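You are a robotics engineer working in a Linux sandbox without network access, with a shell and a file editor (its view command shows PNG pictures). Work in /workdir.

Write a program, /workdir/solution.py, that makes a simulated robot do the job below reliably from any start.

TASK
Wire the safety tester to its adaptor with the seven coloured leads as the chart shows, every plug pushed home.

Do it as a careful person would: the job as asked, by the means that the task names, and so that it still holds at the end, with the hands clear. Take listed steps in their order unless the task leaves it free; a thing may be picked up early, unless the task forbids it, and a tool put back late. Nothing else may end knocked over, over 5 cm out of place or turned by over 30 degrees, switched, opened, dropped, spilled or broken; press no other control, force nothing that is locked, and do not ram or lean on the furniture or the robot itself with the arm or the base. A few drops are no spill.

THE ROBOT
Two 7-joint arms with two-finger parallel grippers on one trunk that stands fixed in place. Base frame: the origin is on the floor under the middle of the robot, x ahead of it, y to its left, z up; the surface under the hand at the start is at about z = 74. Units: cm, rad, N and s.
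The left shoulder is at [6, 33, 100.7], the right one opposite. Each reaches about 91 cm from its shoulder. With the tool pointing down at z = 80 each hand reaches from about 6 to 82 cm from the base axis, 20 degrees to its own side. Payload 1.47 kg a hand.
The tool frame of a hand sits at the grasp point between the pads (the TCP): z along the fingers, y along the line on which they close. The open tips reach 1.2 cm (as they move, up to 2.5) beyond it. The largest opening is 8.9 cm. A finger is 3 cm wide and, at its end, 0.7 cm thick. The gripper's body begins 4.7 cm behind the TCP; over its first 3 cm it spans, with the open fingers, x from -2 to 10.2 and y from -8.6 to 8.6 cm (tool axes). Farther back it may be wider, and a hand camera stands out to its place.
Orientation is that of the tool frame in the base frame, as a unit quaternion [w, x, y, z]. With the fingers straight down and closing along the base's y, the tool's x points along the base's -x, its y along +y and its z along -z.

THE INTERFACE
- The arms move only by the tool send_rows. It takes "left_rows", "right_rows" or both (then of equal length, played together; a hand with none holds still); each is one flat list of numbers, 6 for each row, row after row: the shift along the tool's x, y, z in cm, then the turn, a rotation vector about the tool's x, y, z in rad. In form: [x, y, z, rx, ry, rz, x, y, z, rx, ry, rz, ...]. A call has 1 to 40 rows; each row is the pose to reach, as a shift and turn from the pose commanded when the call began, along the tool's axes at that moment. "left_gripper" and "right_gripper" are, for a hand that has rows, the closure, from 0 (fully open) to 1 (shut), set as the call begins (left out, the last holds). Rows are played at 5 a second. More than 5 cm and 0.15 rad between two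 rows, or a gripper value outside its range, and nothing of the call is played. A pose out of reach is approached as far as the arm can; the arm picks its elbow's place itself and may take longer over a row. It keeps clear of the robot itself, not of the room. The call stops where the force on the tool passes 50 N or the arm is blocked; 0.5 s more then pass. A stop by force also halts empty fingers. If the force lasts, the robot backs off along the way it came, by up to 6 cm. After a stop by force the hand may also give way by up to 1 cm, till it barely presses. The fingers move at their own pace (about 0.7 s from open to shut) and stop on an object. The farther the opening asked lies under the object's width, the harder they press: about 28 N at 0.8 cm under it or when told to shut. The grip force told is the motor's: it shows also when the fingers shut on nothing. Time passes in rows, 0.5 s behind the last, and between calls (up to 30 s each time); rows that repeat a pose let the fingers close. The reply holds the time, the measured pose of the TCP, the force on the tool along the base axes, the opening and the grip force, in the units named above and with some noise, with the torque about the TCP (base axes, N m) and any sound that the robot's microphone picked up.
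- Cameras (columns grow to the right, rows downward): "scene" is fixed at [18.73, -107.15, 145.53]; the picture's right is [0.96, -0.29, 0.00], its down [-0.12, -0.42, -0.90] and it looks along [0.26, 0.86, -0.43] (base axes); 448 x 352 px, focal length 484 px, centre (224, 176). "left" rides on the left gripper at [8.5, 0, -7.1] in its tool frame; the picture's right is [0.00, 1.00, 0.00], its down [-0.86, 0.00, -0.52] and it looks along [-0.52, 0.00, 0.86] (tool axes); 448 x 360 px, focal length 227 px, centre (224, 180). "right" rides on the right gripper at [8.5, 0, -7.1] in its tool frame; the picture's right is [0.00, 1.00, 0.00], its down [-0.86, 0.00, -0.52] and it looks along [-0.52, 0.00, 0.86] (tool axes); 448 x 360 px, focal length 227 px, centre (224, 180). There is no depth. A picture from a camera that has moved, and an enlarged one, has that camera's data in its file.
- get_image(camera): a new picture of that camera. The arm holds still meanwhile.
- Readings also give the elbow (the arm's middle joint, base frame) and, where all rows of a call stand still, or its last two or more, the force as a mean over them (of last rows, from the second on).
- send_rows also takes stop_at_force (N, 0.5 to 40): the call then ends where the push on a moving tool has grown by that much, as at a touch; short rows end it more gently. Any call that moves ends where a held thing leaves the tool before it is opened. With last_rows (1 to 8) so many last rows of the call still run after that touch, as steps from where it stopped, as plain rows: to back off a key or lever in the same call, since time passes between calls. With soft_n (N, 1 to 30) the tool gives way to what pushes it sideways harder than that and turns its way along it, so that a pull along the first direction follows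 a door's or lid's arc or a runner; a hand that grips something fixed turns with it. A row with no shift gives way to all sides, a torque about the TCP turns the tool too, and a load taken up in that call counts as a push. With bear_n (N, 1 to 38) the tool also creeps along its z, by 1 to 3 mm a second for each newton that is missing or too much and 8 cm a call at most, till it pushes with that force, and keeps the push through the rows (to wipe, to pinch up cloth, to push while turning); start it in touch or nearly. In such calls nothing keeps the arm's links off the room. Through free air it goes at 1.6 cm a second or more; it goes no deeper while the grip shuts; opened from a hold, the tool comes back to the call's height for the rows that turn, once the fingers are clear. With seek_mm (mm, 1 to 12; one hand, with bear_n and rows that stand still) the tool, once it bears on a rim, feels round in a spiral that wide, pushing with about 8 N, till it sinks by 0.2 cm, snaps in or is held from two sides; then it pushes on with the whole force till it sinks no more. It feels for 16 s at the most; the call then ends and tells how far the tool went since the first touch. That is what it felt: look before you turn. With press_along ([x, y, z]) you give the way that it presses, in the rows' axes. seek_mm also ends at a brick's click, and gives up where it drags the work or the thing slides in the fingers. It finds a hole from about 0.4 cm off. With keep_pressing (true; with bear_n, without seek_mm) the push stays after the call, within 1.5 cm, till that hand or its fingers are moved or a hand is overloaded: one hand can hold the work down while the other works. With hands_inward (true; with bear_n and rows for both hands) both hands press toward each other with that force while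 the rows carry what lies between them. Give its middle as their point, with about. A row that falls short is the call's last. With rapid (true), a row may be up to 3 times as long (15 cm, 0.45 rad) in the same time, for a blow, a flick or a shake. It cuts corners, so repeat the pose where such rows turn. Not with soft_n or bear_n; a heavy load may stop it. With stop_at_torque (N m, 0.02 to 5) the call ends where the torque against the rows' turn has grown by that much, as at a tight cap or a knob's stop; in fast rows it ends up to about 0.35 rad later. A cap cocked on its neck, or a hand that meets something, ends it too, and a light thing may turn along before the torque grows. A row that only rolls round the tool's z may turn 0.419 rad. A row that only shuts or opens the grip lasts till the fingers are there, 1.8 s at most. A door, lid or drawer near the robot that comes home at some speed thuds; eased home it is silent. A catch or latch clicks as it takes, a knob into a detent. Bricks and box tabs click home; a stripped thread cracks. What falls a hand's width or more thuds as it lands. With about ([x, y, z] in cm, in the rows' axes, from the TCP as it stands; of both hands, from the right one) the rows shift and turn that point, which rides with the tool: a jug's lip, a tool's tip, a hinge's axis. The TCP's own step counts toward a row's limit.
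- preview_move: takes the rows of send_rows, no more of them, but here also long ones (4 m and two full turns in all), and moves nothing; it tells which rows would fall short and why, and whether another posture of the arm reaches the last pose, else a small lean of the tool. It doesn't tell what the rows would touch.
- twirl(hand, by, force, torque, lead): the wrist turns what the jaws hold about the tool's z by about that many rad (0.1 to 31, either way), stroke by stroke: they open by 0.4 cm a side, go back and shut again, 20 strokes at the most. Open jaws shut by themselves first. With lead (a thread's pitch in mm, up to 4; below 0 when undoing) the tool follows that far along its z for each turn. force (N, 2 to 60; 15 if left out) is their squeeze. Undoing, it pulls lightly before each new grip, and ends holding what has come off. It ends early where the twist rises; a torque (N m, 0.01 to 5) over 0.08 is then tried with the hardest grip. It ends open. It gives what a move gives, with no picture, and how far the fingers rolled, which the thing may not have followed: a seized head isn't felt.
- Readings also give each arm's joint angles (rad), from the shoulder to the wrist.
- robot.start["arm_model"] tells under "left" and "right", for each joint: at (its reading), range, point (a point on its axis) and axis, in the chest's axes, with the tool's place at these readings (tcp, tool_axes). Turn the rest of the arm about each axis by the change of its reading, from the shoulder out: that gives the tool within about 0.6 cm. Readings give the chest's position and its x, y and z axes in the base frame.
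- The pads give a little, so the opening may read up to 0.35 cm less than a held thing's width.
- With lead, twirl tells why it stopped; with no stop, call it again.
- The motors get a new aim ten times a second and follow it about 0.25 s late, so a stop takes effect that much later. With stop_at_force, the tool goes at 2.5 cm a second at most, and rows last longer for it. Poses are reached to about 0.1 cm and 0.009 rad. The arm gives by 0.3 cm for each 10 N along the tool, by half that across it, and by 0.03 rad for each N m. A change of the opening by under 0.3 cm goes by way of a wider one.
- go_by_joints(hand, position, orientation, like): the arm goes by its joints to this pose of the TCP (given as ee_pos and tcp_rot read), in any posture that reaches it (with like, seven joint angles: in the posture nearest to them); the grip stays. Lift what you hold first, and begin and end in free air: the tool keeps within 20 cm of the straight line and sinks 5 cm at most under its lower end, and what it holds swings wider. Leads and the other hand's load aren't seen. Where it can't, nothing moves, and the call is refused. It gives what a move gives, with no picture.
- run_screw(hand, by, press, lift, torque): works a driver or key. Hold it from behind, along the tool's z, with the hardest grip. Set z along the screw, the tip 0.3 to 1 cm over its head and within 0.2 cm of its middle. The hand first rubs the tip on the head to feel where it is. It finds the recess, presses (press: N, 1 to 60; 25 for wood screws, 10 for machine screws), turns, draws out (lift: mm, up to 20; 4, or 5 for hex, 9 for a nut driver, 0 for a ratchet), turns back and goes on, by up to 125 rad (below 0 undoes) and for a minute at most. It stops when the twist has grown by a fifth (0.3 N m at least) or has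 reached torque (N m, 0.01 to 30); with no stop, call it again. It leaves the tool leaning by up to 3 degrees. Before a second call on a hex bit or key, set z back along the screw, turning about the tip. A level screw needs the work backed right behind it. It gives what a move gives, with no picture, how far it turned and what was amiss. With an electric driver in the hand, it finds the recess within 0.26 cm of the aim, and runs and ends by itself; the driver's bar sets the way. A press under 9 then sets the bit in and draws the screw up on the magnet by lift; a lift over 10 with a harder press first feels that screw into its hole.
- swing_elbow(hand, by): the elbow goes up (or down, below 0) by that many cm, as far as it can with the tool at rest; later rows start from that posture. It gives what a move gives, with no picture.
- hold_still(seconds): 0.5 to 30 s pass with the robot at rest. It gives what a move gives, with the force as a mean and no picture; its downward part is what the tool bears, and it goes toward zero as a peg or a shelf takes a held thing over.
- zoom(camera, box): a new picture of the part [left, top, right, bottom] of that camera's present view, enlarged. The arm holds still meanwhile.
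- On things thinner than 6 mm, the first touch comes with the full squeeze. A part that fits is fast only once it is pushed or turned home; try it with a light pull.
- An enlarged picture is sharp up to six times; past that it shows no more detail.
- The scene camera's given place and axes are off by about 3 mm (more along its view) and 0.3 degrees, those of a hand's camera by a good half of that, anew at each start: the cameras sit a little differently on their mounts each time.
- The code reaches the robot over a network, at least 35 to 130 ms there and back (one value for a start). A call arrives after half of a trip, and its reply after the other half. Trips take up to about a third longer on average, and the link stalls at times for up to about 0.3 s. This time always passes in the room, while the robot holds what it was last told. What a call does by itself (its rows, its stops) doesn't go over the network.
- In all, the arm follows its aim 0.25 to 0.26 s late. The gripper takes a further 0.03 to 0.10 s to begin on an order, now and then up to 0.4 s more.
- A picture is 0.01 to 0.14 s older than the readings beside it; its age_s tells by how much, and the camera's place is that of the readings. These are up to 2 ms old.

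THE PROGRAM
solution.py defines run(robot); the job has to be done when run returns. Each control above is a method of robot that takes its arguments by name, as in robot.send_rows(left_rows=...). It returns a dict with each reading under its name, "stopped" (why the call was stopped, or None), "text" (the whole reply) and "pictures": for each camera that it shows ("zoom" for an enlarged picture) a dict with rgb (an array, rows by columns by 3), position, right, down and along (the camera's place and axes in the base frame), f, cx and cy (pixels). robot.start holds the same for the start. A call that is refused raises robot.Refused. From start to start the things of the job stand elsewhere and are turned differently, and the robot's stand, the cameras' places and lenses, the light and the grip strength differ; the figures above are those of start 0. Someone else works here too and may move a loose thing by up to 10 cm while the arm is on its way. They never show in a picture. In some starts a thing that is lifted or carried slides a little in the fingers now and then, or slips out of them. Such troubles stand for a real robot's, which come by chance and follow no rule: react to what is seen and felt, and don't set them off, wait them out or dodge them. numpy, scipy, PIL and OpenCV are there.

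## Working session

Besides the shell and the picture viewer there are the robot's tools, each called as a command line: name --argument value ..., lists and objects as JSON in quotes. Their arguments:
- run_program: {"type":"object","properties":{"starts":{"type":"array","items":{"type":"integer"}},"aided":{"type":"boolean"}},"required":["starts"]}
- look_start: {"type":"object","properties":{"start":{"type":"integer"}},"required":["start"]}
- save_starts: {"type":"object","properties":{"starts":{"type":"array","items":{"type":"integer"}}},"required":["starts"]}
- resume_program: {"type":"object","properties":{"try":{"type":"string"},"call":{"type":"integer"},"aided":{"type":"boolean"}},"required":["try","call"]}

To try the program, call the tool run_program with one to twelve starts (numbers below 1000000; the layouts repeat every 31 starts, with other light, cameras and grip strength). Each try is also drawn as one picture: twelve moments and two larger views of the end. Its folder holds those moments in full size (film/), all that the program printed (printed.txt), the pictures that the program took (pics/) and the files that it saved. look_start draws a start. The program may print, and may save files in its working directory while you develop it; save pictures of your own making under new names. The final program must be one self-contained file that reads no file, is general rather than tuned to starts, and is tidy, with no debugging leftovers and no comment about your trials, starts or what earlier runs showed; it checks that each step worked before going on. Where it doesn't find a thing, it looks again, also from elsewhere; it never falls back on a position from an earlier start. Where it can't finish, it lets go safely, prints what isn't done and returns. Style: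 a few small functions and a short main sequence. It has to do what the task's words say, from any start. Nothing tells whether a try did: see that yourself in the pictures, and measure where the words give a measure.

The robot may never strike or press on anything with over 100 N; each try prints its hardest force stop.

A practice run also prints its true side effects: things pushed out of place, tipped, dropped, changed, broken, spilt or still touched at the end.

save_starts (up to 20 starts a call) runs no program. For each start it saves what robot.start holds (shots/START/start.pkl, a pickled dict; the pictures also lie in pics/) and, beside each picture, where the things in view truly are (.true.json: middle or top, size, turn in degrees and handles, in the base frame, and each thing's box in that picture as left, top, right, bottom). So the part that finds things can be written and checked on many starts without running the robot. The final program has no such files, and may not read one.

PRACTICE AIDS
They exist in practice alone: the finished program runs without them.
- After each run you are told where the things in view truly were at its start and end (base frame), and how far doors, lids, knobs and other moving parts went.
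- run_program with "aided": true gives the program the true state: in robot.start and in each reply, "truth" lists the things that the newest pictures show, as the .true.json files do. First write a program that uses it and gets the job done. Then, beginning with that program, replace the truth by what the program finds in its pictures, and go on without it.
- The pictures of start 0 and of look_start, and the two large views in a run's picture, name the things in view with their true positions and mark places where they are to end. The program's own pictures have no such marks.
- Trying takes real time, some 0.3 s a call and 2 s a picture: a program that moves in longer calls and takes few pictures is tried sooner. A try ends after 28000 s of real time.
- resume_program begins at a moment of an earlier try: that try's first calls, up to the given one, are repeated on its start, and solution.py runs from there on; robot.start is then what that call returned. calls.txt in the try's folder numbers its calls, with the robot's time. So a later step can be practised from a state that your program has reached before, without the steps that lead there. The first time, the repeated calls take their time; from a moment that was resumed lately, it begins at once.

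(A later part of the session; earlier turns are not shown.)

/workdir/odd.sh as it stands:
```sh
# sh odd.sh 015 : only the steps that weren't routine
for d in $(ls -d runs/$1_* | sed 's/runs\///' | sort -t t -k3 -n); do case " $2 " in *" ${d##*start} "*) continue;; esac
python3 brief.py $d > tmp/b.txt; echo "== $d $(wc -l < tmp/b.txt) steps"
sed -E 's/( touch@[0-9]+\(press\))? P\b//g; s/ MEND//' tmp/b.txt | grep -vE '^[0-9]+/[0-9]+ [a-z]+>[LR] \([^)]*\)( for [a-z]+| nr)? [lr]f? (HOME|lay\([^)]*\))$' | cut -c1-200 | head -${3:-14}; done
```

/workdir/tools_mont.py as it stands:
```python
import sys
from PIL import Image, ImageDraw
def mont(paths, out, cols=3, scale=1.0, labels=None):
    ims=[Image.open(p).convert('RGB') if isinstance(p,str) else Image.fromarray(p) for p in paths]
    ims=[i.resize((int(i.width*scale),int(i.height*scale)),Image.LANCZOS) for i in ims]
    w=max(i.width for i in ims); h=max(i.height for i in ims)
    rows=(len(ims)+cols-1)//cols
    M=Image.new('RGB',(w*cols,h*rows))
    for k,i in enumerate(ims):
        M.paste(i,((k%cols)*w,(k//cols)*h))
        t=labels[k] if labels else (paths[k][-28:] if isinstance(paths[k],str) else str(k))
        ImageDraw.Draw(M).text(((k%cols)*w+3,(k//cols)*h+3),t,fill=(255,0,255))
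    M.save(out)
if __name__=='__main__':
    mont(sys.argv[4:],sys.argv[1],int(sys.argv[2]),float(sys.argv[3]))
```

run_program --starts '[62,63,64,65,66,67,68,69,70,71,72,73]'

```text
start 62: the program ran to its end; ended at 1019 s after 649 calls; force stops 0; side effects: none; picture: runs/025_start62/film.png
truly, at the start (base frame, cm): brown test lead middle [41.2, 4.0, 74.2]; brown test plug middle [54.1, 8.4, 74.6], turned -82.0 degrees; brown test plug middle [54.8, 3.3, 74.6], turned -82.0 degrees; blue test lead middle [59.7, -20.0, 74.2]; blue test plug middle [71.6, -26.5, 74.6], turned -130.0 degrees; blue test plug middle [68.3, -30.5, 74.6], turned -130.0 degrees; green test lead middle [43.6, 29.0, 74.2]; green test plug middle [57.1, 30.9, 74.6], turned -93.0 degrees; green test plug middle [56.8, 25.8, 74.6], turned -93.0 degrees; red test lead middle [45.6, -15.2, 74.4]; red test plug middle [58.8, -11.8, 74.6], turned -79.0 degrees; red test plug middle [59.0, -16.8, 74.6], turned -90.0 degrees; black test lead middle [45.3, 43.0, 74.2]; black test plug middle [58.8, 44.3, 74.6], turned -95.0 degrees; black test plug middle [58.3, 39.2, 74.6], turned -95.0 degrees; yellow test lead middle [42.8, -9.2, 74.3]
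truly, at the end (base frame, cm): brown test lead middle [52.8, 10.8, 75.9]; brown test plug middle [63.6, 25.4, 78.5], turned -90.0 degrees; brown test plug middle [63.6, -4.2, 78.5], turned -90.0 degrees; blue test lead middle [51.9, 9.7, 77.0]; blue test plug middle [63.6, 22.6, 78.5], turned 143.0 degrees; blue test plug middle [63.6, 1.4, 78.5], turned 11.0 degrees; green test lead middle [52.7, 5.1, 76.1]; green test plug middle [63.6, 19.8, 78.5], turned -89.0 degrees; green test plug middle [63.6, -9.8, 78.5], turned -89.0 degrees; red test lead middle [53.1, 6.6, 77.7]; red test plug middle [63.6, 17.0, 78.5], turned 112.0 degrees; red test plug middle [63.6, -1.4, 78.5], turned -90.0 degrees; black test lead middle [52.7, -0.6, 76.2]; black test plug middle [63.6, 14.2, 78.5], turned -90.0 degrees; black test plug middle [63.6, -15.4, 78.5], turned -89.0 degrees; yellow test lead middle [52.8, 6.4, 76.3]
All fourteen plugs are home.

start 63: the program ran to its end; ended at 3190 s after 2117 calls; force stops 1, the hardest at 56 N; side effects: none; picture: runs/025_start63/film.png
truly, at the start (base frame, cm): brown test lead middle [46.5, -4.0, 74.2]; brown test plug middle [60.1, -4.6, 74.6], turned -104.0 degrees; brown test plug middle [58.9, -9.7, 74.6], turned -104.0 degrees; blue test lead middle [48.8, -38.0, 74.2]; blue test plug middle [62.4, -39.1, 74.6], turned -106.0 degrees; blue test plug middle [60.9, -44.1, 74.6], turned -106.0 degrees; green test lead middle [53.2, 21.7, 74.4]; green test plug middle [63.9, 30.3, 74.6], turned -63.0 degrees; green test plug middle [66.2, 25.6, 74.6], turned -62.0 degrees; red test lead middle [36.4, -23.4, 74.2]; red test plug middle [50.0, -22.8, 74.6], turned -96.0 degrees; red test plug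 middle [49.2, -28.1, 74.6], turned -98.0 degrees; black test lead middle [47.3, 20.2, 74.3]; black test plug middle [60.7, 19.9, 74.6], turned -97.0 degrees; black test plug middle [59.9, 14.8, 74.6], turned -100.0 degrees; yellow test lead middle [36.3, -19.4, 74.4]
truly, at the end (base frame, cm): brown test lead middle [53.0, 0.2, 75.6]; brown test plug middle [63.6, 15.4, 78.5], turned -90.0 degrees; brown test plug middle [63.6, -14.2, 78.5], turned -90.0 degrees; blue test lead middle [51.5, 0.8, 76.4]; blue test plug middle [63.6, 12.6, 78.5], turned -90.0 degrees; blue test plug middle [63.6, -8.6, 78.5], turned -90.0 degrees; green test lead middle [52.9, -6.4, 77.2]; green test plug middle [63.4, 9.8, 78.5], turned 91.0 degrees; green test plug middle [63.5, -19.8, 78.5], turned -90.0 degrees; red test lead middle [51.7, -4.8, 76.0]; red test plug middle [63.5, 7.0, 78.5], turned -90.0 degrees; red test plug middle [63.6, -11.4, 78.5], turned -90.0 degrees; black test lead middle [52.1, -0.8, 76.3]; black test plug middle [63.6, 4.2, 78.5], turned -98.0 degrees; black test plug middle [41.7, -6.4, 74.8], turned -151.0 degrees; yellow test lead middle [51.6, -8.8, 75.5]
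Not plugged in: red at the tester, black at the adaptor

start 64: the program ran to its end; ended at 1236 s after 665 calls; force stops 0; side effects: none; picture: runs/025_start64/film.png
truly, at the start (base frame, cm): brown test lead middle [39.0, -8.3, 74.3]; brown test plug middle [52.0, -6.7, 74.6], turned -102.0 degrees; brown test plug middle [52.6, -13.3, 74.6], turned -98.0 degrees; blue test lead middle [43.0, -41.5, 74.2]; blue test plug middle [56.3, -44.2, 74.6], turned -111.0 degrees; blue test plug middle [54.3, -49.0, 74.6], turned -113.0 degrees; green test lead middle [54.1, 15.3, 74.3]; green test plug middle [64.1, 24.4, 74.6], turned -59.0 degrees; green test plug middle [66.8, 20.0, 74.6], turned -58.0 degrees; red test lead middle [45.9, -37.2, 74.4]; red test plug middle [55.9, -28.0, 74.6], turned -58.0 degrees; red test plug middle [58.7, -32.4, 74.6], turned -60.0 degrees; black test lead middle [45.1, 14.7, 74.3]; black test plug middle [58.5, 17.1, 74.6], turned -88.0 degrees; black test plug middle [58.5, 12.0, 74.6], turned -91.0 degrees; yellow test lead middle [45.8, -11.6, 74.2]
truly, at the end (base frame, cm): brown test lead middle [52.7, -4.4, 75.9]; brown test plug middle [63.6, 10.4, 78.5], turned -90.0 degrees; brown test plug middle [63.6, -19.2, 78.5], turned -90.0 degrees; blue test lead middle [51.3, -3.8, 76.6]; blue test plug middle [63.6, 7.6, 78.5], turned -90.0 degrees; blue test plug middle [63.6, -13.6, 78.5], turned -91.0 degrees; green test lead middle [55.7, -10.6, 77.8]; green test plug middle [63.6, -24.8, 78.5], turned 90.0 degrees; green test plug middle [63.6, 4.8, 78.5], turned 90.0 degrees; red test lead middle [51.0, -7.5, 75.9]; red test plug middle [63.6, 2.0, 78.5], turned -89.0 degrees;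 red test plug middle [63.6, -16.4, 78.5], turned -89.0 degrees; black test lead middle [55.0, -15.8, 76.8]; black test plug middle [63.6, -0.8, 78.5], turned -89.0 degrees; black test plug middle [63.6, -30.4, 78.5], turned -89.0 degrees; yellow test lead middle [52.7, -9.8, 76.0]
All fourteen plugs are home.

start 65: the program ran to its end; ended at 2411 s after 1663 calls; force stops 0; side effects: none; picture: runs/025_start65/film.png
truly, at the start (base frame, cm): brown test lead middle [44.0, 4.6, 74.3]; brown test plug middle [57.1, 8.5, 74.6], turned -86.0 degrees; brown test plug middle [57.5, 3.3, 74.6], turned -86.0 degrees; blue test lead middle [54.8, -34.9, 74.2]; blue test plug middle [67.7, -30.6, 74.6], turned -83.0 degrees; blue test plug middle [68.3, -35.7, 74.6], turned -83.0 degrees; green test lead middle [49.1, 30.0, 74.2]; green test plug middle [62.4, 31.6, 74.6], turned -95.0 degrees; green test plug middle [62.4, 26.4, 74.6], turned -94.0 degrees; red test lead middle [39.1, -16.9, 74.2]; red test plug middle [51.7, -11.9, 74.6], turned -79.0 degrees; red test plug middle [52.7, -17.0, 74.6], turned -79.0 degrees; black test lead middle [49.4, 40.9, 74.2]; black test plug middle [62.7, 43.8, 74.6], turned -89.0 degrees; black test plug middle [62.8, 38.6, 74.6], turned -89.0 degrees; yellow test lead middle [47.9, 2.7, 74.4]
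truly, at the end (base frame, cm): brown test lead middle [59.8, 8.8, 76.6]; brown test plug middle [68.6, 25.4, 78.5], turned -89.0 degrees; brown test plug middle [68.5, -4.2, 78.5], turned -90.0 degrees; blue test lead middle [49.8, 12.0, 75.1]; blue test plug middle [68.6, 22.6, 78.5], turned -90.0 degrees; blue test plug middle [46.3, -8.1, 74.6], turned -144.0 degrees; green test lead middle [57.6, 5.1, 76.4]; green test plug middle [68.6, 19.8, 78.5], turned -90.0 degrees; green test plug middle [68.6, -9.8, 78.5], turned -91.0 degrees; red test lead middle [55.9, 7.9, 76.4]; red test plug middle [68.6, 17.0, 78.5], turned -90.0 degrees; red test plug middle [68.6, -1.4, 78.5], turned -90.0 degrees; black test lead middle [57.6, -0.2, 76.7]; black test plug middle [68.6, 14.2, 78.5], turned -90.0 degrees; black test plug middle [68.6, -15.4, 78.5], turned -90.0 degrees; yellow test lead middle [60.7, 5.4, 77.3]
Not plugged in: blue at the adaptor

start 66: the program ran to its end; ended at 2142 s after 1634 calls; force stops 0; side effects: none; picture: runs/025_start66/film.png
truly, at the start (base frame, cm): brown test lead middle [51.6, -0.3, 74.8]; brown test plug middle [64.8, -3.0, 74.6], turned -116.0 degrees; brown test plug middle [62.5, -7.7, 74.6], turned -116.0 degrees; blue test lead middle [57.2, -31.5, 74.2]; blue test plug middle [69.8, -36.6, 74.6], turned -123.0 degrees; blue test plug middle [66.9, -41.0, 74.6], turned -123.0 degrees; green test lead middle [50.5, 14.5, 74.2]; green test plug middle [63.0, 19.8, 74.6], turned -78.0 degrees; green test plug middle [64.1, 14.7, 74.6], turned -78.0 degrees; red test lead middle [42.0, -22.1, 74.2]; red test plug middle [54.6, -16.8, 74.6], turned -78.0 degrees; red test plug middle [55.7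, -21.9, 74.6], turned -78.0 degrees; black test lead middle [48.7, 25.6, 74.2]; black test plug middle [61.0, 31.3, 74.6], turned -76.0 degrees; black test plug middle [62.3, 26.3, 74.6], turned -76.0 degrees; yellow test lead middle [42.2, -6.9, 74.2]
truly, at the end (base frame, cm): brown test lead middle [61.2, -2.5, 76.5]; brown test plug middle [68.6, 15.4, 78.5], turned -91.0 degrees; brown test plug middle [63.7, -19.4, 75.0], turned 135.0 degrees; blue test lead middle [56.3, 1.3, 76.5]; blue test plug middle [68.6, 12.6, 78.5], turned -59.0 degrees; blue test plug middle [68.6, -8.6, 78.5], turned -90.0 degrees; green test lead middle [57.6, -5.0, 76.3]; green test plug middle [68.5, 9.7, 78.5], turned -89.0 degrees; green test plug middle [68.6, -19.8, 78.5], turned -90.0 degrees; red test lead middle [55.9, -2.2, 76.2]; red test plug middle [68.6, 7.0, 78.5], turned -90.0 degrees; red test plug middle [68.6, -11.4, 78.5], turned -90.0 degrees; black test lead middle [57.6, -10.5, 76.4]; black test plug middle [68.6, 4.2, 78.5], turned -90.0 degrees; black test plug middle [68.6, -25.4, 78.5], turned -90.0 degrees; yellow test lead middle [56.1, -8.1, 75.8]
Not plugged in: brown at the adaptor

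start 67: the program ran to its end; ended at 915 s after 561 calls; force stops 0; side effects: none; picture: runs/025_start67/film.png
truly, at the start (base frame, cm): brown test lead middle [45.9, -5.9, 74.2]; brown test plug middle [59.3, -3.6, 74.6], turned -92.0 degrees; brown test plug middle [59.2, -8.8, 74.6], turned -92.0 degrees; blue test lead middle [51.9, -50.4, 74.2]; blue test plug middle [61.6, -40.8, 74.6], turned -56.0 degrees; blue test plug middle [64.5, -45.2, 74.6], turned -56.0 degrees; green test lead middle [44.4, 17.7, 74.2]; green test plug middle [58.0, 17.8, 74.6], turned -101.0 degrees; green test plug middle [57.1, 12.6, 74.6], turned -101.0 degrees; red test lead middle [39.1, -29.9, 74.2]; red test plug middle [50.0, -21.8, 74.6], turned -64.0 degrees; red test plug middle [52.2, -26.5, 74.6], turned -64.0 degrees; black test lead middle [56.7, 25.9, 74.2]; black test plug middle [67.7, 33.9, 74.6], turned -65.0 degrees; black test plug middle [69.9, 29.2, 74.6], turned -65.0 degrees; yellow test lead middle [45.8, -16.8, 74.2]
truly, at the end (base frame, cm): brown test lead middle [52.7, 0.7, 76.0]; brown test plug middle [63.6, 15.4, 78.5], turned -90.0 degrees; brown test plug middle [63.6, -14.2, 78.5], turned -89.0 degrees; blue test lead middle [51.2, 1.8, 76.3]; blue test plug middle [63.6, 12.6, 78.5], turned -90.0 degrees; blue test plug middle [63.6, -8.6, 78.5], turned -90.0 degrees; green test lead middle [52.6, -4.9, 76.5]; green test plug middle [63.6, 9.8, 78.5], turned -89.0 degrees; green test plug middle [63.6, -19.8, 78.5], turned -90.0 degrees; red test lead middle [51.0, -2.1, 76.0]; red test plug middle [63.6, 7.0, 78.5], turned -90.0 degrees; red test plug middle [63.6, -11.4, 78.5], turned -89.0 degrees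; black test lead middle [52.8, -10.1, 76.5]; black test plug middle [63.6, 4.2, 78.5], turned -90.0 degrees; black test plug middle [63.6, -25.4, 78.5], turned 29.0 degrees; yellow test lead middle [51.2, -6.8, 75.8]
All fourteen plugs are home.

start 68: the program ran to its end; ended at 947 s after 587 calls; force stops 0; side effects: none; picture: runs/025_start68/film.png
truly, at the start (base frame, cm): brown test lead middle [44.9, -14.3, 74.2]; brown test plug middle [56.9, -7.6, 74.6], turned -56.0 degrees; brown test plug middle [57.9, -12.7, 74.6], turned -71.0 degrees; blue test lead middle [54.4, -42.5, 74.3]; blue test plug middle [67.4, -46.7, 74.6], turned -119.0 degrees; blue test plug middle [64.8, -51.3, 74.6], turned -119.0 degrees; green test lead middle [39.1, 6.9, 74.2]; green test plug middle [51.6, 12.3, 74.6], turned -77.0 degrees; green test plug middle [52.8, 7.2, 74.6], turned -78.0 degrees; red test lead middle [44.7, -37.4, 74.2]; red test plug middle [57.6, -33.1, 74.6], turned -83.0 degrees; red test plug middle [58.3, -38.3, 74.6], turned -83.0 degrees; black test lead middle [51.5, 18.3, 74.2]; black test plug middle [61.7, 27.3, 74.6], turned -60.0 degrees; black test plug middle [64.3, 22.8, 74.6], turned -60.0 degrees; yellow test lead middle [45.5, -24.1, 74.2]
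truly, at the end (base frame, cm): brown test lead middle [52.8, -4.4, 75.9]; brown test plug middle [63.6, 10.4, 78.5], turned -90.0 degrees; brown test plug middle [63.6, -19.2, 78.5], turned -89.0 degrees; blue test lead middle [54.4, -2.7, 77.7]; blue test plug middle [63.6, 7.6, 78.5], turned -87.0 degrees; blue test plug middle [63.6, -13.6, 78.5], turned -90.0 degrees; green test lead middle [52.7, -9.9, 76.1]; green test plug middle [63.6, 4.8, 78.5], turned -90.0 degrees; green test plug middle [63.6, -24.8, 78.5], turned -90.0 degrees; red test lead middle [52.8, -3.5, 76.3]; red test plug middle [63.6, 2.0, 78.5], turned -89.0 degrees; red test plug middle [63.6, -16.4, 78.5], turned -90.0 degrees; black test lead middle [52.5, -15.6, 76.6]; black test plug middle [63.6, -0.9, 78.5], turned -89.0 degrees; black test plug middle [63.6, -30.4, 78.5], turned -90.0 degrees; yellow test lead middle [51.1, -12.8, 75.8]
All fourteen plugs are home.

start 69: the program ran to its end; ended at 837 s after 517 calls; force stops 0; side effects: none; picture: runs/025_start69/film.png
truly, at the start (base frame, cm): brown test lead middle [27.7, -1.9, 74.2]; brown test plug middle [39.7, 4.6, 74.6], turned -73.0 degrees; brown test plug middle [41.2, -0.4, 74.6], turned -73.0 degrees; blue test lead middle [35.7, -38.4, 74.2]; blue test plug middle [47.5, -31.5, 74.6], turned -71.0 degrees; blue test plug middle [49.2, -36.4, 74.6], turned -71.0 degrees; green test lead middle [33.1, 15.4, 74.4]; green test plug middle [46.4, 21.7, 74.6], turned -75.0 degrees; green test plug middle [45.3, 16.8, 74.6], turned -73.0 degrees; red test lead middle [32.8, -25.0, 74.2]; red test plug middle [44.2, -17.5, 74.6], turned -68.0 degrees; red test plug middle [46.1, -22.3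, 74.6], turned -68.0 degrees; black test lead middle [43.2, 34.1, 74.2]; black test plug middle [55.9, 38.9, 74.6], turned -81.0 degrees; black test plug middle [56.8, 33.7, 74.6], turned -81.0 degrees; yellow test lead middle [36.3, -11.4, 74.2]
truly, at the end (base frame, cm): brown test lead middle [42.8, 5.7, 75.9]; brown test plug middle [53.6, 20.4, 78.5], turned -90.0 degrees; brown test plug middle [53.6, -9.2, 78.5], turned -91.0 degrees; blue test lead middle [41.2, 6.8, 76.2]; blue test plug middle [53.6, 17.6, 78.5], turned -90.0 degrees; blue test plug middle [53.6, -3.6, 78.5], turned -90.0 degrees; green test lead middle [42.6, 0.1, 76.4]; green test plug middle [53.6, 14.8, 78.5], turned -90.0 degrees; green test plug middle [53.6, -14.8, 78.5], turned -89.0 degrees; red test lead middle [41.1, 2.8, 75.8]; red test plug middle [53.6, 12.0, 78.5], turned -90.0 degrees; red test plug middle [53.6, -6.4, 78.5], turned -90.0 degrees; black test lead middle [42.6, -5.3, 76.6]; black test plug middle [53.6, 9.2, 78.5], turned -90.0 degrees; black test plug middle [53.6, -20.4, 78.5], turned -90.0 degrees; yellow test lead middle [41.1, -2.4, 75.9]
All fourteen plugs are home.

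start 70: the program ran to its end; ended at 1030 s after 588 calls; force stops 0; side effects: none; picture: runs/025_start70/film.png
truly, at the start (base frame, cm): brown test lead middle [40.0, -2.4, 74.3]; brown test plug middle [53.4, -0.1, 74.6], turned -92.0 degrees; brown test plug middle [53.2, -5.3, 74.6], turned -90.0 degrees; blue test lead middle [56.2, -38.0, 74.2]; blue test plug middle [69.8, -37.7, 74.6], turned -100.0 degrees; blue test plug middle [68.9, -42.9, 74.6], turned -100.0 degrees; green test lead middle [40.4, 16.6, 74.3]; green test plug middle [53.5, 19.8, 74.6], turned -77.0 degrees; green test plug middle [53.9, 14.8, 74.6], turned -86.0 degrees; red test lead middle [40.8, -33.6, 74.2]; red test plug middle [50.0, -23.5, 74.6], turned -53.0 degrees; red test plug middle [53.1, -27.7, 74.6], turned -53.0 degrees; black test lead middle [40.6, 22.0, 74.3]; black test plug middle [51.4, 31.1, 74.6], turned -63.0 degrees; black test plug middle [52.9, 26.1, 74.6], turned -60.0 degrees; yellow test lead middle [45.6, -7.1, 74.2]
truly, at the end (base frame, cm): brown test lead middle [52.7, 0.6, 76.0]; brown test plug middle [63.6, 15.4, 78.5], turned -90.0 degrees; brown test plug middle [63.6, -14.2, 78.5], turned -89.0 degrees; blue test lead middle [51.3, 1.6, 76.7]; blue test plug middle [63.6, 12.6, 78.5], turned -90.0 degrees; blue test plug middle [63.6, -8.6, 78.5], turned -91.0 degrees; green test lead middle [54.4, -6.9, 76.9]; green test plug middle [63.6, 9.8, 78.5], turned -89.0 degrees; green test plug middle [63.6, -19.8, 78.5], turned -90.0 degrees; red test lead middle [51.0, -2.1, 76.0]; red test plug middle [63.6, 7.0, 78.5], turned -89.0 degrees; red test plug middle [63.6, -11.4, 78.5], turned -90.0 degrees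; black test lead middle [55.3, -10.8, 78.0]; black test plug middle [63.6, 4.2, 78.5], turned -90.0 degrees; black test plug middle [63.6, -25.4, 78.5], turned 93.0 degrees; yellow test lead middle [51.1, -7.3, 75.8]
All fourteen plugs are home.

start 71: the program ran to its end; ended at 1045 s after 580 calls; force stops 0; side effects: none; picture: runs/025_start71/film.png
truly, at the start (base frame, cm): brown test lead middle [38.8, -12.5, 74.2]; brown test plug middle [50.7, -5.8, 74.6], turned -72.0 degrees; brown test plug middle [52.3, -10.8, 74.6], turned -72.0 degrees; blue test lead middle [36.4, -44.2, 74.2]; blue test plug middle [49.4, -40.2, 74.6], turned -84.0 degrees; blue test plug middle [49.9, -45.4, 74.6], turned -84.0 degrees; green test lead middle [56.4, 18.1, 74.3]; green test plug middle [67.7, 23.8, 74.6], turned -120.0 degrees; green test plug middle [65.1, 19.3, 74.6], turned -120.0 degrees; red test lead middle [43.5, -29.8, 74.2]; red test plug middle [57.2, -29.5, 74.6], turned -98.0 degrees; red test plug middle [56.0, -34.5, 74.6], turned -95.0 degrees; black test lead middle [43.9, 28.5, 74.2]; black test plug middle [57.4, 30.5, 74.6], turned -93.0 degrees; black test plug middle [57.1, 25.3, 74.6], turned -93.0 degrees; yellow test lead middle [37.9, -26.6, 74.4]
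truly, at the end (base frame, cm): brown test lead middle [52.8, -4.5, 75.8]; brown test plug middle [63.6, 10.4, 78.5], turned -90.0 degrees; brown test plug middle [63.6, -19.2, 78.5], turned -90.0 degrees; blue test lead middle [51.2, -3.3, 76.2]; blue test plug middle [63.6, 7.5, 78.5], turned -89.0 degrees; blue test plug middle [63.6, -13.6, 78.5], turned -90.0 degrees; green test lead middle [55.4, -10.7, 77.5]; green test plug middle [63.6, 4.8, 78.5], turned -90.0 degrees; green test plug middle [63.6, -24.8, 78.5], turned 92.0 degrees; red test lead middle [51.1, -7.8, 75.8]; red test plug middle [63.6, 2.0, 78.5], turned -90.0 degrees; red test plug middle [63.6, -16.4, 78.5], turned -91.0 degrees; black test lead middle [52.6, -15.5, 76.6]; black test plug middle [63.6, -0.8, 78.5], turned -90.0 degrees; black test plug middle [63.6, -30.4, 78.5], turned -89.0 degrees; yellow test lead middle [51.3, -12.4, 75.6]
All fourteen plugs are home.

start 72: the program ran to its end; ended at 1116 s after 610 calls; force stops 0; side effects: none; picture: runs/025_start72/film.png
truly, at the start (base frame, cm): brown test lead middle [41.1, 8.0, 74.3]; brown test plug middle [54.6, 7.5, 74.6], turned -101.0 degrees; brown test plug middle [53.6, 2.4, 74.6], turned -105.0 degrees; blue test lead middle [51.7, -31.8, 74.2]; blue test plug middle [64.9, -28.3, 74.6], turned -86.0 degrees; blue test plug middle [65.2, -33.5, 74.6], turned -86.0 degrees; green test lead middle [46.3, 21.3, 74.2]; green test plug middle [58.1, 28.3, 74.6], turned -71.0 degrees; green test plug middle [59.7, 23.3, 74.6], turned -73.0 degrees; red test lead middle [47.8, -17.5, 74.2]; red test plug middle [61.3, -19.3, 74.6], turned -109.0 degrees; red test plug middle [59.7,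 -24.2, 74.6], turned -109.0 degrees; black test lead middle [40.7, 39.2, 74.2]; black test plug middle [54.3, 39.3, 74.6], turned -100.0 degrees; black test plug middle [53.4, 34.2, 74.6], turned -100.0 degrees; yellow test lead middle [42.9, -6.9, 74.2]
truly, at the end (base frame, cm): brown test lead middle [52.8, 10.7, 75.9]; brown test plug middle [63.6, 25.4, 78.5], turned -90.0 degrees; brown test plug middle [63.6, -4.2, 78.5], turned -90.0 degrees; blue test lead middle [51.3, 11.4, 76.2]; blue test plug middle [63.6, 22.6, 78.5], turned -90.0 degrees; blue test plug middle [63.6, 1.4, 78.5], turned -90.0 degrees; green test lead middle [52.5, 4.9, 76.6]; green test plug middle [63.6, 19.8, 78.5], turned -90.0 degrees; green test plug middle [63.6, -9.8, 78.5], turned -89.0 degrees; red test lead middle [51.0, 7.4, 75.9]; red test plug middle [63.6, 17.0, 78.5], turned -90.0 degrees; red test plug middle [63.6, -1.4, 78.5], turned -90.0 degrees; black test lead middle [52.6, -0.5, 76.6]; black test plug middle [63.6, 14.2, 78.5], turned -90.0 degrees; black test plug middle [63.6, -15.4, 78.5], turned -90.0 degrees; yellow test lead middle [51.1, 1.8, 75.9]
All fourteen plugs are home.

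start 73: the program ran to its end; ended at 1022 s after 627 calls; force stops 0; side effects: none; picture: runs/025_start73/film.png
truly, at the start (base frame, cm): brown test lead middle [45.6, 0.6, 74.4]; brown test plug middle [59.0, 2.9, 74.6], turned -90.0 degrees; brown test plug middle [58.9, -2.1, 74.6], turned -96.0 degrees; blue test lead middle [44.4, -25.4, 74.2]; blue test plug middle [57.2, -30.2, 74.6], turned -122.0 degrees; blue test plug middle [54.4, -34.6, 74.6], turned -122.0 degrees; green test lead middle [37.8, 20.7, 74.3]; green test plug middle [51.2, 22.9, 74.6], turned -92.0 degrees; green test plug middle [51.1, 17.7, 74.6], turned -92.0 degrees; red test lead middle [35.1, -13.9, 74.2]; red test plug middle [48.5, -11.9, 74.6], turned -93.0 degrees; red test plug middle [48.3, -17.1, 74.6], turned -93.0 degrees; black test lead middle [56.7, 31.0, 74.2]; black test plug middle [68.8, 35.2, 74.6], turned -68.0 degrees; black test plug middle [70.7, 30.3, 74.6], turned -68.0 degrees; yellow test lead middle [47.1, -5.8, 74.2]
truly, at the end (base frame, cm): brown test lead middle [52.7, 5.7, 76.0]; brown test plug middle [63.6, 20.4, 78.5], turned -90.0 degrees; brown test plug middle [63.6, -9.2, 78.5], turned -90.0 degrees; blue test lead middle [51.2, 6.6, 76.3]; blue test plug middle [63.6, 17.6, 78.5], turned -90.0 degrees; blue test plug middle [63.6, -3.6, 78.5], turned -90.0 degrees; green test lead middle [52.6, 0.0, 76.3]; green test plug middle [63.6, 14.7, 78.5], turned -89.0 degrees; green test plug middle [63.6, -14.8, 78.5], turned -90.0 degrees; red test lead middle [50.9, 2.5, 76.2]; red test plug middle [63.6, 12.0, 78.5], turned -90.0 degrees; red test plug middle [63.6, -6.4, 78.5], turned -89.0 degrees; black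 test lead middle [52.7, -4.9, 76.6]; black test plug middle [63.6, 9.2, 78.5], turned -90.0 degrees; black test plug middle [63.6, -20.4, 78.5], turned -89.0 degrees; yellow test lead middle [51.1, -3.0, 75.8]
All fourteen plugs are home.
```

```bash
cd /workdir && sh odd.sh 025 "" 14
```

```text
== 025_start62 29 steps
23/417 red>L (55,-23 -1.0) nr r touch@422(close_on) lay(38,5 0.7)
28/510 blu>L (40,6 0.0) l HOME touch@573(close_on) touch@625(close_on)
== 025_start63 99 steps
0/14 bla>L (61,20 -0.1) for bro nohand draw[8] g0.20 tow(49,21)
2/43 bla>R (60,15 -0.2) for bro nohand draw[8] g0.27 tow(52,17)
4/73 whi>L (60,8 0.0) for bro nohand draw[8] g0.28 tow(52,8)
6/103 whi>R (61,3 -0.0) for bro nohand draw[8] g0.28 tow(52,3)
8/133 bro>L (60,-5 -0.2) nohand draw[8] g0.27 tow(52,-3)
19/321 bla>L (52,26 1.0) l HIND3321 hold1.9 draw[8] g0.31 tow(43,22)
20/337 bla>L (48,26 0.7) l HIND4321 hold1.9 draw[8] g0.29 tow(38,25)
21/354 bla>L (43,27 0.5) l HIND3320 hold1.9 lay(48,22 0.1)
22/371 bla>L (47,21 0.5) l noseek(-0.5,0.2,0.9) lay(47,16 0.2)
23/393 bla>L (48,16 0.8) l noseek(-0.0,-0.0,0.2) touch@409(press) HOME
24/416 bla>R (42,-3 0.1) r movedNone
25/423 bla>R (42,-4 0.1) r movedNone
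26/430 bla>R (42,-4 0.1) r draw[8] g0.69 notow e1.0
27/444 FAR bla>R (43,-3 0.4) r draw[8] notow e1.0
== 025_start64 32 steps
8/149 yel>L (52,-24 -1.3) r HIND1023 hold-2.0 touch@153(close_on) g2.42
9/160 yel>L (52,-24 -1.3) r HIND1023 hold-2.0 touch@164(close_on) g2.42
10/171 yel>L (52,-24 -1.3) r draw[8] g0.32 tow(37,3)
11/184 yel>L (42,-2 -1.5) r noseek(-0.0,-0.0,0.3) touch@197(press) lay(43,3 -1.3)
12/207 yel>L (44,3 -1.6) r noseek(0.2,-0.2,-0.1) HOME touch@222(let_go) HOOK
14/246 red>L (56,-28 0.6) nohand draw[8] g0.29 tow(49,-32)
17/295 red>R (59,-31 -1.0) nohand draw[8] g0.27 tow(54,-24)
20/342 whi>L (46,21 0.9) r noseek(0.2,0.1,-0.0) touch@352(press) lay(42,22 0.7)
25/433 bla>R (40,-6 -0.7) r g1.68 noseek(0.5,-0.1,-0.0) HOME
27/469 gre>R (40,-15 -0.4) r T noseek(-0.1,-0.2,0.3) touch@479(insert) HOME
28/489 gre>L (54,7 1.2) l T HOME
31/541 blu>L (39,-12 1.2) l HOME g1.31
== 025_start65 99 steps
9/163 yel>L (46,26 0.9) l noseek(-0.1,0.1,-0.3) HOME
11/204 whi>L (54,40 0.7) nr l touch@209(close_on) lay(53,39 0.7)
16/285 whi>L (54,40 0.5) l noseek(-0.3,-0.1,-0.4) HOME
== 025_start66 99 steps
5/93 whi>R (58,3 0.2) for bro l HIND1100 hold0.0 lay(51,13 0.9)
7/125 yel>L (56,-5 -0.1) for bro r THUD@134 lay(51,-12 -0.6)
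9/159 bro>R (55,-8 1.6) l movedNone
10/166 bro>R (55,-8 1.6) l movedNone
11/173 bro>R (55,-8 1.6) l draw[8] notow e1.0
12/185 FAR bro>R (55,-7 1.2) l draw[8] notow e1.0
13/208 FAR bro>R (55,-6 1.3) l draw[8] notow e1.0
14/231 FAR bro>R (56,-7 1.0) l draw[8] notow e1.0
15/253 FAR bro>R (55,-6 1.2) l draw[8] notow e1.0
16/277 FAR bro>R (56,-7 0.9) l draw[8] notow e1.0
17/300 FAR bro>R (56,-7 0.8) l draw[8] notow e1.0
18/324 yel>L (52,-12 -0.4) l HIND1110 hold1.9 lay(55,-2 0.2)
21/375 bro>R (64,-19 3.0) for yel nohand draw[0] none
22/380 bro>R (64,-19 3.0) for yel nohand draw[0] none
== 025_start67 24 steps
9/171 yel>R (52,-33 -1.1) r noseek(-0.1,-0.0,0.2) touch@187(press) HOME
== 025_start68 27 steps
4/80 yel>R (59,-22 0.4) for bro nohand draw[8] g0.27 tow(51,-24)
23/411 blu>L (60,-39 -1.0) nr nohand draw[8] g0.26 tow(55,-30)
26/458 blu>L (39,-12 0.0) l g1.68 HOME g1.64 touch@519(press) PRESS(blue left 1.64)
== 025_start69 24 steps
12/209 whi>R (35,25 1.6) nr l touch@213(close_on) lay(28,-6 -0.7)
== 025_start70 28 steps
17/303 gre>L (46,29 0.9) l noseek(-0.5,-0.2,0.1) SLIP@316 touch@318(press) HOME
19/342 bla>R (52,24 1.5) nr l moved
20/349 bla>R (52,24 1.5) nr l movedNone
21/356 bla>R (52,24 1.5) nr l draw[8] g0.29 tow(36,-4)
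24/406 bla>R (42,-20 -0.6) r noseek(-0.1,-0.2,0.1) touch@421(press) HOME
== 025_start71 25 steps
0/13 whi>L (55,12 -0.1) for bro l touch@18(close_on) lay(50,20 0.5)
2/49 gre>R (61,17 -0.8) for bro nohand draw[8] g0.27 tow(51,19)
13/238 gre>R (54,8 0.6) nr l T lay(38,-16 -0.7)
14/254 gre>R (39,-15 -0.2) r T noseek(0.1,-0.1,0.3) touch@265(press) touch@267(plug_in) touch@268(carry) touch@269(carry) lay(37,-20 -0.5)FAILED
15/276 FAR gre>L (50,2 0.8) l T g0.00
16/300 FAR gre>R (58,-26 -0.9) nohand T draw[8] g0.19 tow(38,-28) touch@320(let_go) HOOK
17/327 gre>L (41,-11 0.1) l T HOME
18/346 gre>R (47,-18 -0.6) r T noseek(0.1,-0.2,0.2) touch@358(insert) HOME
== 025_start72 30 steps
8/144 whi>R (50,13 0.2) for yel l T touch@152(carry) touch@153(carry) lay(44,20 0.8)FAILED
9/160 whi>R (50,14 0.2) for yel l T touch@168(carry) lay(44,20 0.8)FAILED
10/176 whi>R (50,14 0.2) for yel l T draw[8] g0.27 tow(37,18)
17/289 whi>R (43,16 -0.4) nr l T lay(38,7 -0.4)
18/304 whi>L (43,27 0.6) l T touch@308(close_on) HOME
19/320 whi>R (39,6 -1.2) r T HOME
== 025_start73 29 steps
12/214 whi>R (55,25 0.7) nr l HIND1100 hold0.0 lay(39,-2 -0.4)
18/318 bla>R (70,30 0.3) nr nohand draw[7] g0.34 tow(53,28)
19/338 bla>R (64,30 0.4) nr nohand draw[8] g0.34 tow(56,26)
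22/387 bla>R (42,4 -0.8) r noseek(-0.0,-0.2,0.1) SLIP@401 HOME
28/496 blu>L (39,-1 1.1) l HOME touch@590(close_on)
```

```bash
cd /workdir; python3 brief.py 025_start65 | sed -E 's/( touch@[0-9]+\(press\))? P\b//g' | cut -c1-170 | sed -n '1,36p'; tail -5 runs/025_start65/log.txt | cut -c1-200; python3 maps.py 025_start65 0,5,9,11,17,24,26,28,40
```

```text
0/13 gre>L (62,32 -0.1) for bro l lay(57,35 0.2)
1/29 gre>R (62,26 -0.1) for bro l lay(59,30 0.2)
2/45 whi>L (58,20 -0.5) for bro lf lay(53,38 4.0)
3/63 whi>R (56,16 -0.6) for bro r lay(47,17 -1.0)
4/78 yel>R (58,-7 -0.5) for bro r lay(56,-12 -0.8)
5/94 yel>L (60,-2 -0.5) for bro r lay(56,-6 -0.8)
6/109 bro>L (57,8 0.2) l HOME
7/127 bro>R (62,5 -0.1) r HOME
8/146 yel>L (56,-3 -1.4) r lay(45,26 0.7)
9/163 yel>L (46,26 0.9) l noseek(-0.1,0.1,-0.3) HOME
10/185 yel>R (51,-4 -1.6) r HOME MEND
11/204 whi>L (54,40 0.7) nr l touch@209(close_on) lay(53,39 0.7)
12/220 whi>L (54,40 0.7) nr l lay(53,39 0.6)
13/236 whi>L (54,40 0.6) nr l lay(53,39 0.6)
14/251 whi>L (54,40 0.6) nr l lay(53,39 0.5)
15/268 whi>R (49,16 -0.7) nr r lay(44,8 -1.2)
16/285 whi>L (54,40 0.5) l noseek(-0.3,-0.1,-0.4) HOME
17/308 whi>R (44,6 -1.3) r HOME
18/325 gre>R (61,30 0.2) nr l lay(46,11 0.0)
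19/341 gre>L (58,35 0.3) l HOME
20/359 gre>R (47,11 -0.6) r HOME
21/378 bla>R (62,39 -0.0) nr l lay(46,12 0.0)
22/395 bla>L (62,43 0.6) l HOME
23/414 bla>R (47,12 -0.8) r HOME MEND
24/433 red>L (51,-12 0.2) l HOME
25/451 red>R (53,-16 -1.3) r HOME
26/470 blu>L (67,-31 0.1) nr r lay(42,3 0.4)
27/487 blu>R (60,-27 -0.7) r lay(43,-3 0.4)
28/503 blu>L (44,3 0.9) l HOME
29/522 blu>R (47,-2 -1.1) r lay(43,-2 -0.7)
30/537 blu>R (44,-3 -1.2) r lay(45,-7 -0.7)
31/554 blu>R (46,-8 -1.2) r lay(45,-7 -0.7)
32/570 blu>R (46,-8 -1.2) r lay(45,-7 -0.7) MEND
33/587 blu>R (46,-8 -1.2) r lay(45,-7 -0.7)
34/604 blu>R (46,-8 -1.2) r lay(45,-7 -0.7)
35/620 blu>R (46,-8 -1.1) r lay(45,-7 -0.7)
1660 t2401.7 r2809(3.7) e>step>fetch>lay_down>carry>approach>ask send n10  r [44.98, -6.97, 77.18] y-0.70 F[0.6, 0.6, -0.4] g1.20 j [ 0.1  2.2 -1.6] 
   # lay_down [45.08 -6.98 76.9  -0.7   0.  ] gap 1.20 True
1661 t2402.6 r2810(1.0) complete>step>fetch>lay_down>let_go>ask send n1  r [45.02, -6.94, 77.2] y-0.70 F[0.0, -0.2, -0.3] g2.39 j [ 0.1  2.2 -1.6] 
1662 t2408.7 r2813(3.0) complete>step>fetch>lay_down>let_go>ask send n4 {'stop_at_force': 5} r [45.13, -7.0, 90.93] y-0.70 F[0.0, 0.6, 0.6] g2.39 j [ 0.1  2.1 -1.8] 
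1663 t2410.8 r2815(1.9) park>ask send n7  l [41.96, 19.91, 106.0] y0.00 F[-0.4, -0.3, -0.3] g2.42 j [ 0.2  2.1 -2.8] | r [42.08, -20.11, 106.08] y-0.00 F[0.5, -0.4, -0.1] g2.39 j [-0.   2.1 -2.9] 
100
```

View /workdir/tmp/a.png

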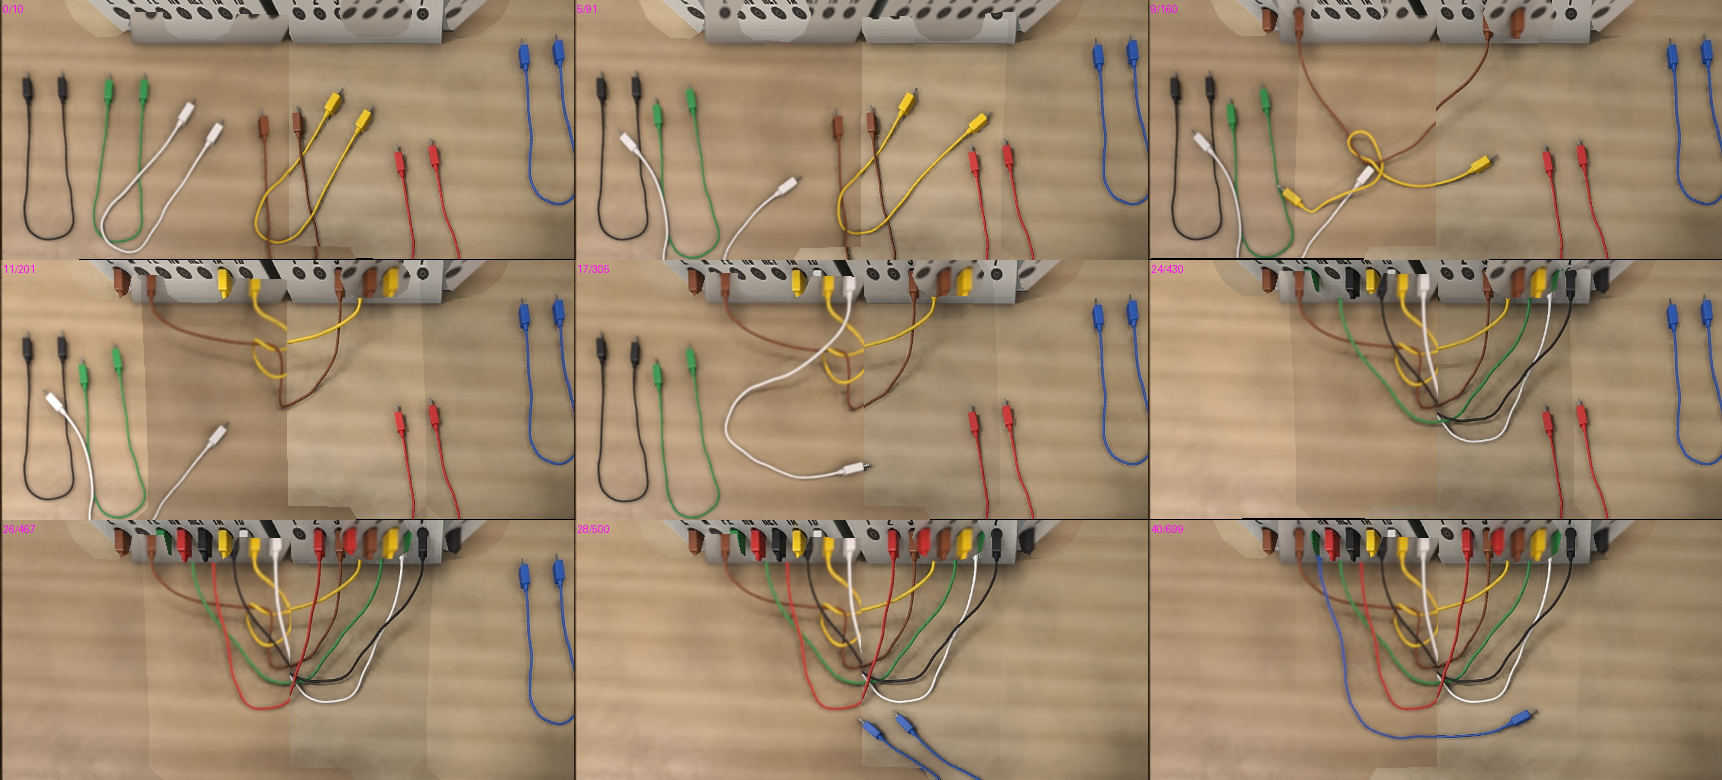

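```bash
cd /workdir && python3 brief.py 025_start63 | sed -E 's/( touch@[0-9]+\(press\))? P\b//g' | cut -c1-150 | sed -n '11,19p;28,52p'; python3 brief.py 025_start63 | grep -E "STOP|POP|PRESS" | cut -c1-250; python3 maps.py 025_start63 0,4,10,16,17,19,22,24,30
```

```text
10/164 bro>R (59,-9 -0.5) r HOME
11/182 yel>L (47,-13 0.2) l HOME
12/201 yel>R (50,-18 -0.4) r HOME
13/219 red>L (50,-23 -0.1) l HOME
14/236 red>R (49,-27 -1.2) r HOME
15/253 whi>R (52,18 0.8) nr l lay(39,-11 -0.7)
16/269 whi>L (43,25 1.3) l HOME
17/286 whi>R (40,-12 -1.0) r HOME
18/304 bla>R (54,24 0.5) nr l lay(38,-0 -0.4)
27/444 FAR bla>R (43,-3 0.4) r draw[8] notow e1.0
28/467 FAR bla>R (43,-4 0.2) r draw[8] g0.71 notow e1.0
29/490 FAR bla>R (44,-4 0.0) r draw[8] notow e1.0
30/514 FAR bla>R (44,-4 0.1) r draw[8] notow e1.0
31/537 FAR bla>R (44,-4 0.1) r draw[8] notow e1.0
32/559 FAR bla>R (44,-6 -0.3) r draw[8] g0.29 touch@578(draw_out) tow(52,-24) touch@580(let_go) HOOK
33/588 gre>R (51,-9 2.3) r T noseek(-0.8,-0.0,0.6) touch@603(press) touch@605(plug_in) touch@606(carry) touch@607(carry) lay(49,-29 -1.3)FAILED
34/614 bla>R (54,-22 0.9) for gre rf T moved bla>R (54,-22 -2.3) for gre r T HIND2121 hold-2.0 draw[8] notow e0.0
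35/627 bla>R (54,-22 0.9) for gre rf T moved bla>R (54,-22 -2.2) for gre r T moved
36/636 gre>L (52,-3 2.0) l T touch@641(close_on) noseek(-0.2,0.0,0.3) touch@654(plug_in) touch@655(carry) touch@656(carry) lay(41,3 1.3)FAILED
37/663 FAR gre>R (52,-24 -0.5) r T touch@683(carry) LOST g1.22 touch@684(carry) lay(47,-27 -0.7)FAILED
38/692 FAR gre>L (59,10 0.8) nohand T draw[8] g0.18 touch@710(draw_out) tow(56,7)
39/717 FAR gre>R (52,-25 -0.4) r T HIND8661 hold1.9 lay(51,-28 -0.6)
40/744 FAR gre>L (58,10 1.0) nr nohand T draw[8] g0.20 tow(41,8)
41/768 gre>R (49,-27 -0.6) r T HOME
42/784 gre>L (41,10 1.8) l T noseek(-0.2,-0.1,0.1) HOME touch@802(let_go) HOOK
43/809 blu>L (62,-39 -0.3) nr r lay(38,-7 0.4)
44/826 blu>R (55,-37 -0.8) r HOME
45/844 blu>L (39,-6 0.8) l HOME
46/862 bla>R (54,-12 -2.6) rf T moved bla>R (54,-12 0.5) r T touch@873(take)
47/880 bla>R (54,-12 -2.7) rf T movedNone
48/887 bla>R (54,-12 -2.7) rf T draw[0] none
49/892 FAR bla>R (52,-1 1.4) l T draw[8] touch@907(close_on) g0.35 touch@910(draw_out) tow(48,-10)
50/917 FAR bla>R (55,-12 0.5) r T draw[8] notow e1.0
51/941 FAR bla>R (56,-12 0.5) r T draw[8] notow e1.0
56/1043 bla>R (55,-13 0.3) r T touch@1052(carry) LOST g1.21 touch@1053(carry) touch@1054(carry) lay(51,-26 -0.6)FAILED touch@1056(let_go) HOOK touch@1057(let_go) touch@1058(let_go) HOOK touch@1059(let_go) touch@1060(let_go) HOOK touch@1061(let_go) PO
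57/1066 bla>R (49,-11 -3.1) r T touch@1072(close_on) g1.59 touch@1082(press) P touch@1088(close_on) touch@1090(press) P touch@1097(press) P g0.00 PRESS(red left 0.00) touch@1112(press) P touch@1119(press) P touch@1128(press) P touch@1137(press) P g0.
99
```

View /workdir/tmp/a.png

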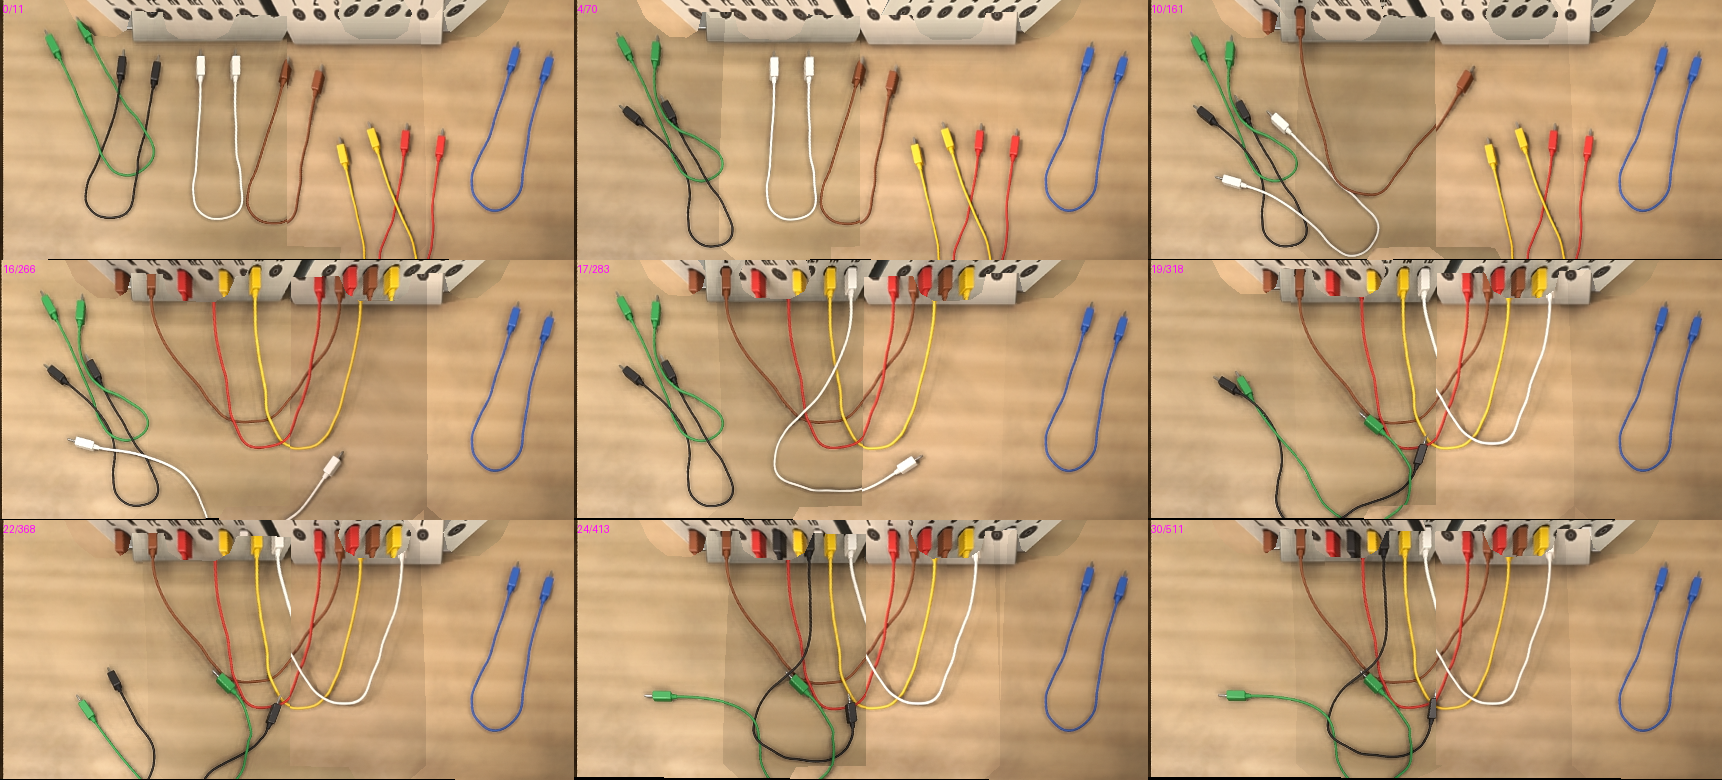

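```bash
cd /workdir && python3 brief.py 025_start66 | sed -E 's/( touch@[0-9]+\(press\))? P\b//g' | cut -c1-150 | sed -n '1,10p;19,28p'; python3 maps.py 025_start66 0,6,7,8,9,18,19,20,21; cp tmp/a.png tmp/b.png;  python3 at.py 025 63:419,426 66:162,176 70:345,352 64:152 65:208
```

```text
0/14 red>R (55,-22 0.2) for bro r lay(50,-35 -0.7)
1/29 red>L (54,-17 0.2) for bro r lay(52,-28 -0.5)
2/44 gre>L (63,20 0.2) for bro l lay(55,28 0.9)
3/60 gre>R (64,15 0.2) for bro l lay(58,21 0.7)
4/77 whi>L (57,8 0.2) for bro l lay(49,17 1.0)
5/93 whi>R (58,3 0.2) for bro l HIND1100 hold0.0 lay(51,13 0.9)
6/110 yel>R (55,-11 -0.1) for bro r lay(52,-19 -0.6)
7/125 yel>L (56,-5 -0.1) for bro r THUD@134 lay(51,-12 -0.6)
8/141 bro>L (64,-3 -0.3) l HOME
9/159 bro>R (55,-8 1.6) l movedNone
18/324 yel>L (52,-12 -0.4) l HIND1110 hold1.9 lay(55,-2 0.2)
19/341 bro>R (57,-9 0.8) for yel l lay(45,-25 -0.7)
20/356 yel>R (53,-19 -0.6) r HOME
21/375 bro>R (64,-19 3.0) for yel nohand draw[0] none
22/380 bro>R (64,-19 3.0) for yel nohand draw[0] none
23/385 bro>R (64,-19 3.0) for yel nohand draw[0] none
24/390 yel>L (64,-5 0.5) l noseek(-0.6,-0.1,0.2) touch@405(press) HOME
25/412 whi>R (52,13 0.9) nr l lay(46,-15 -0.7)
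26/427 whi>L (50,18 0.9) r HOME
27/443 whi>R (47,-15 -0.8) r noseek(-0.3,0.0,0.5) touch@457(press) lay(44,-17 -1.1)
100
```

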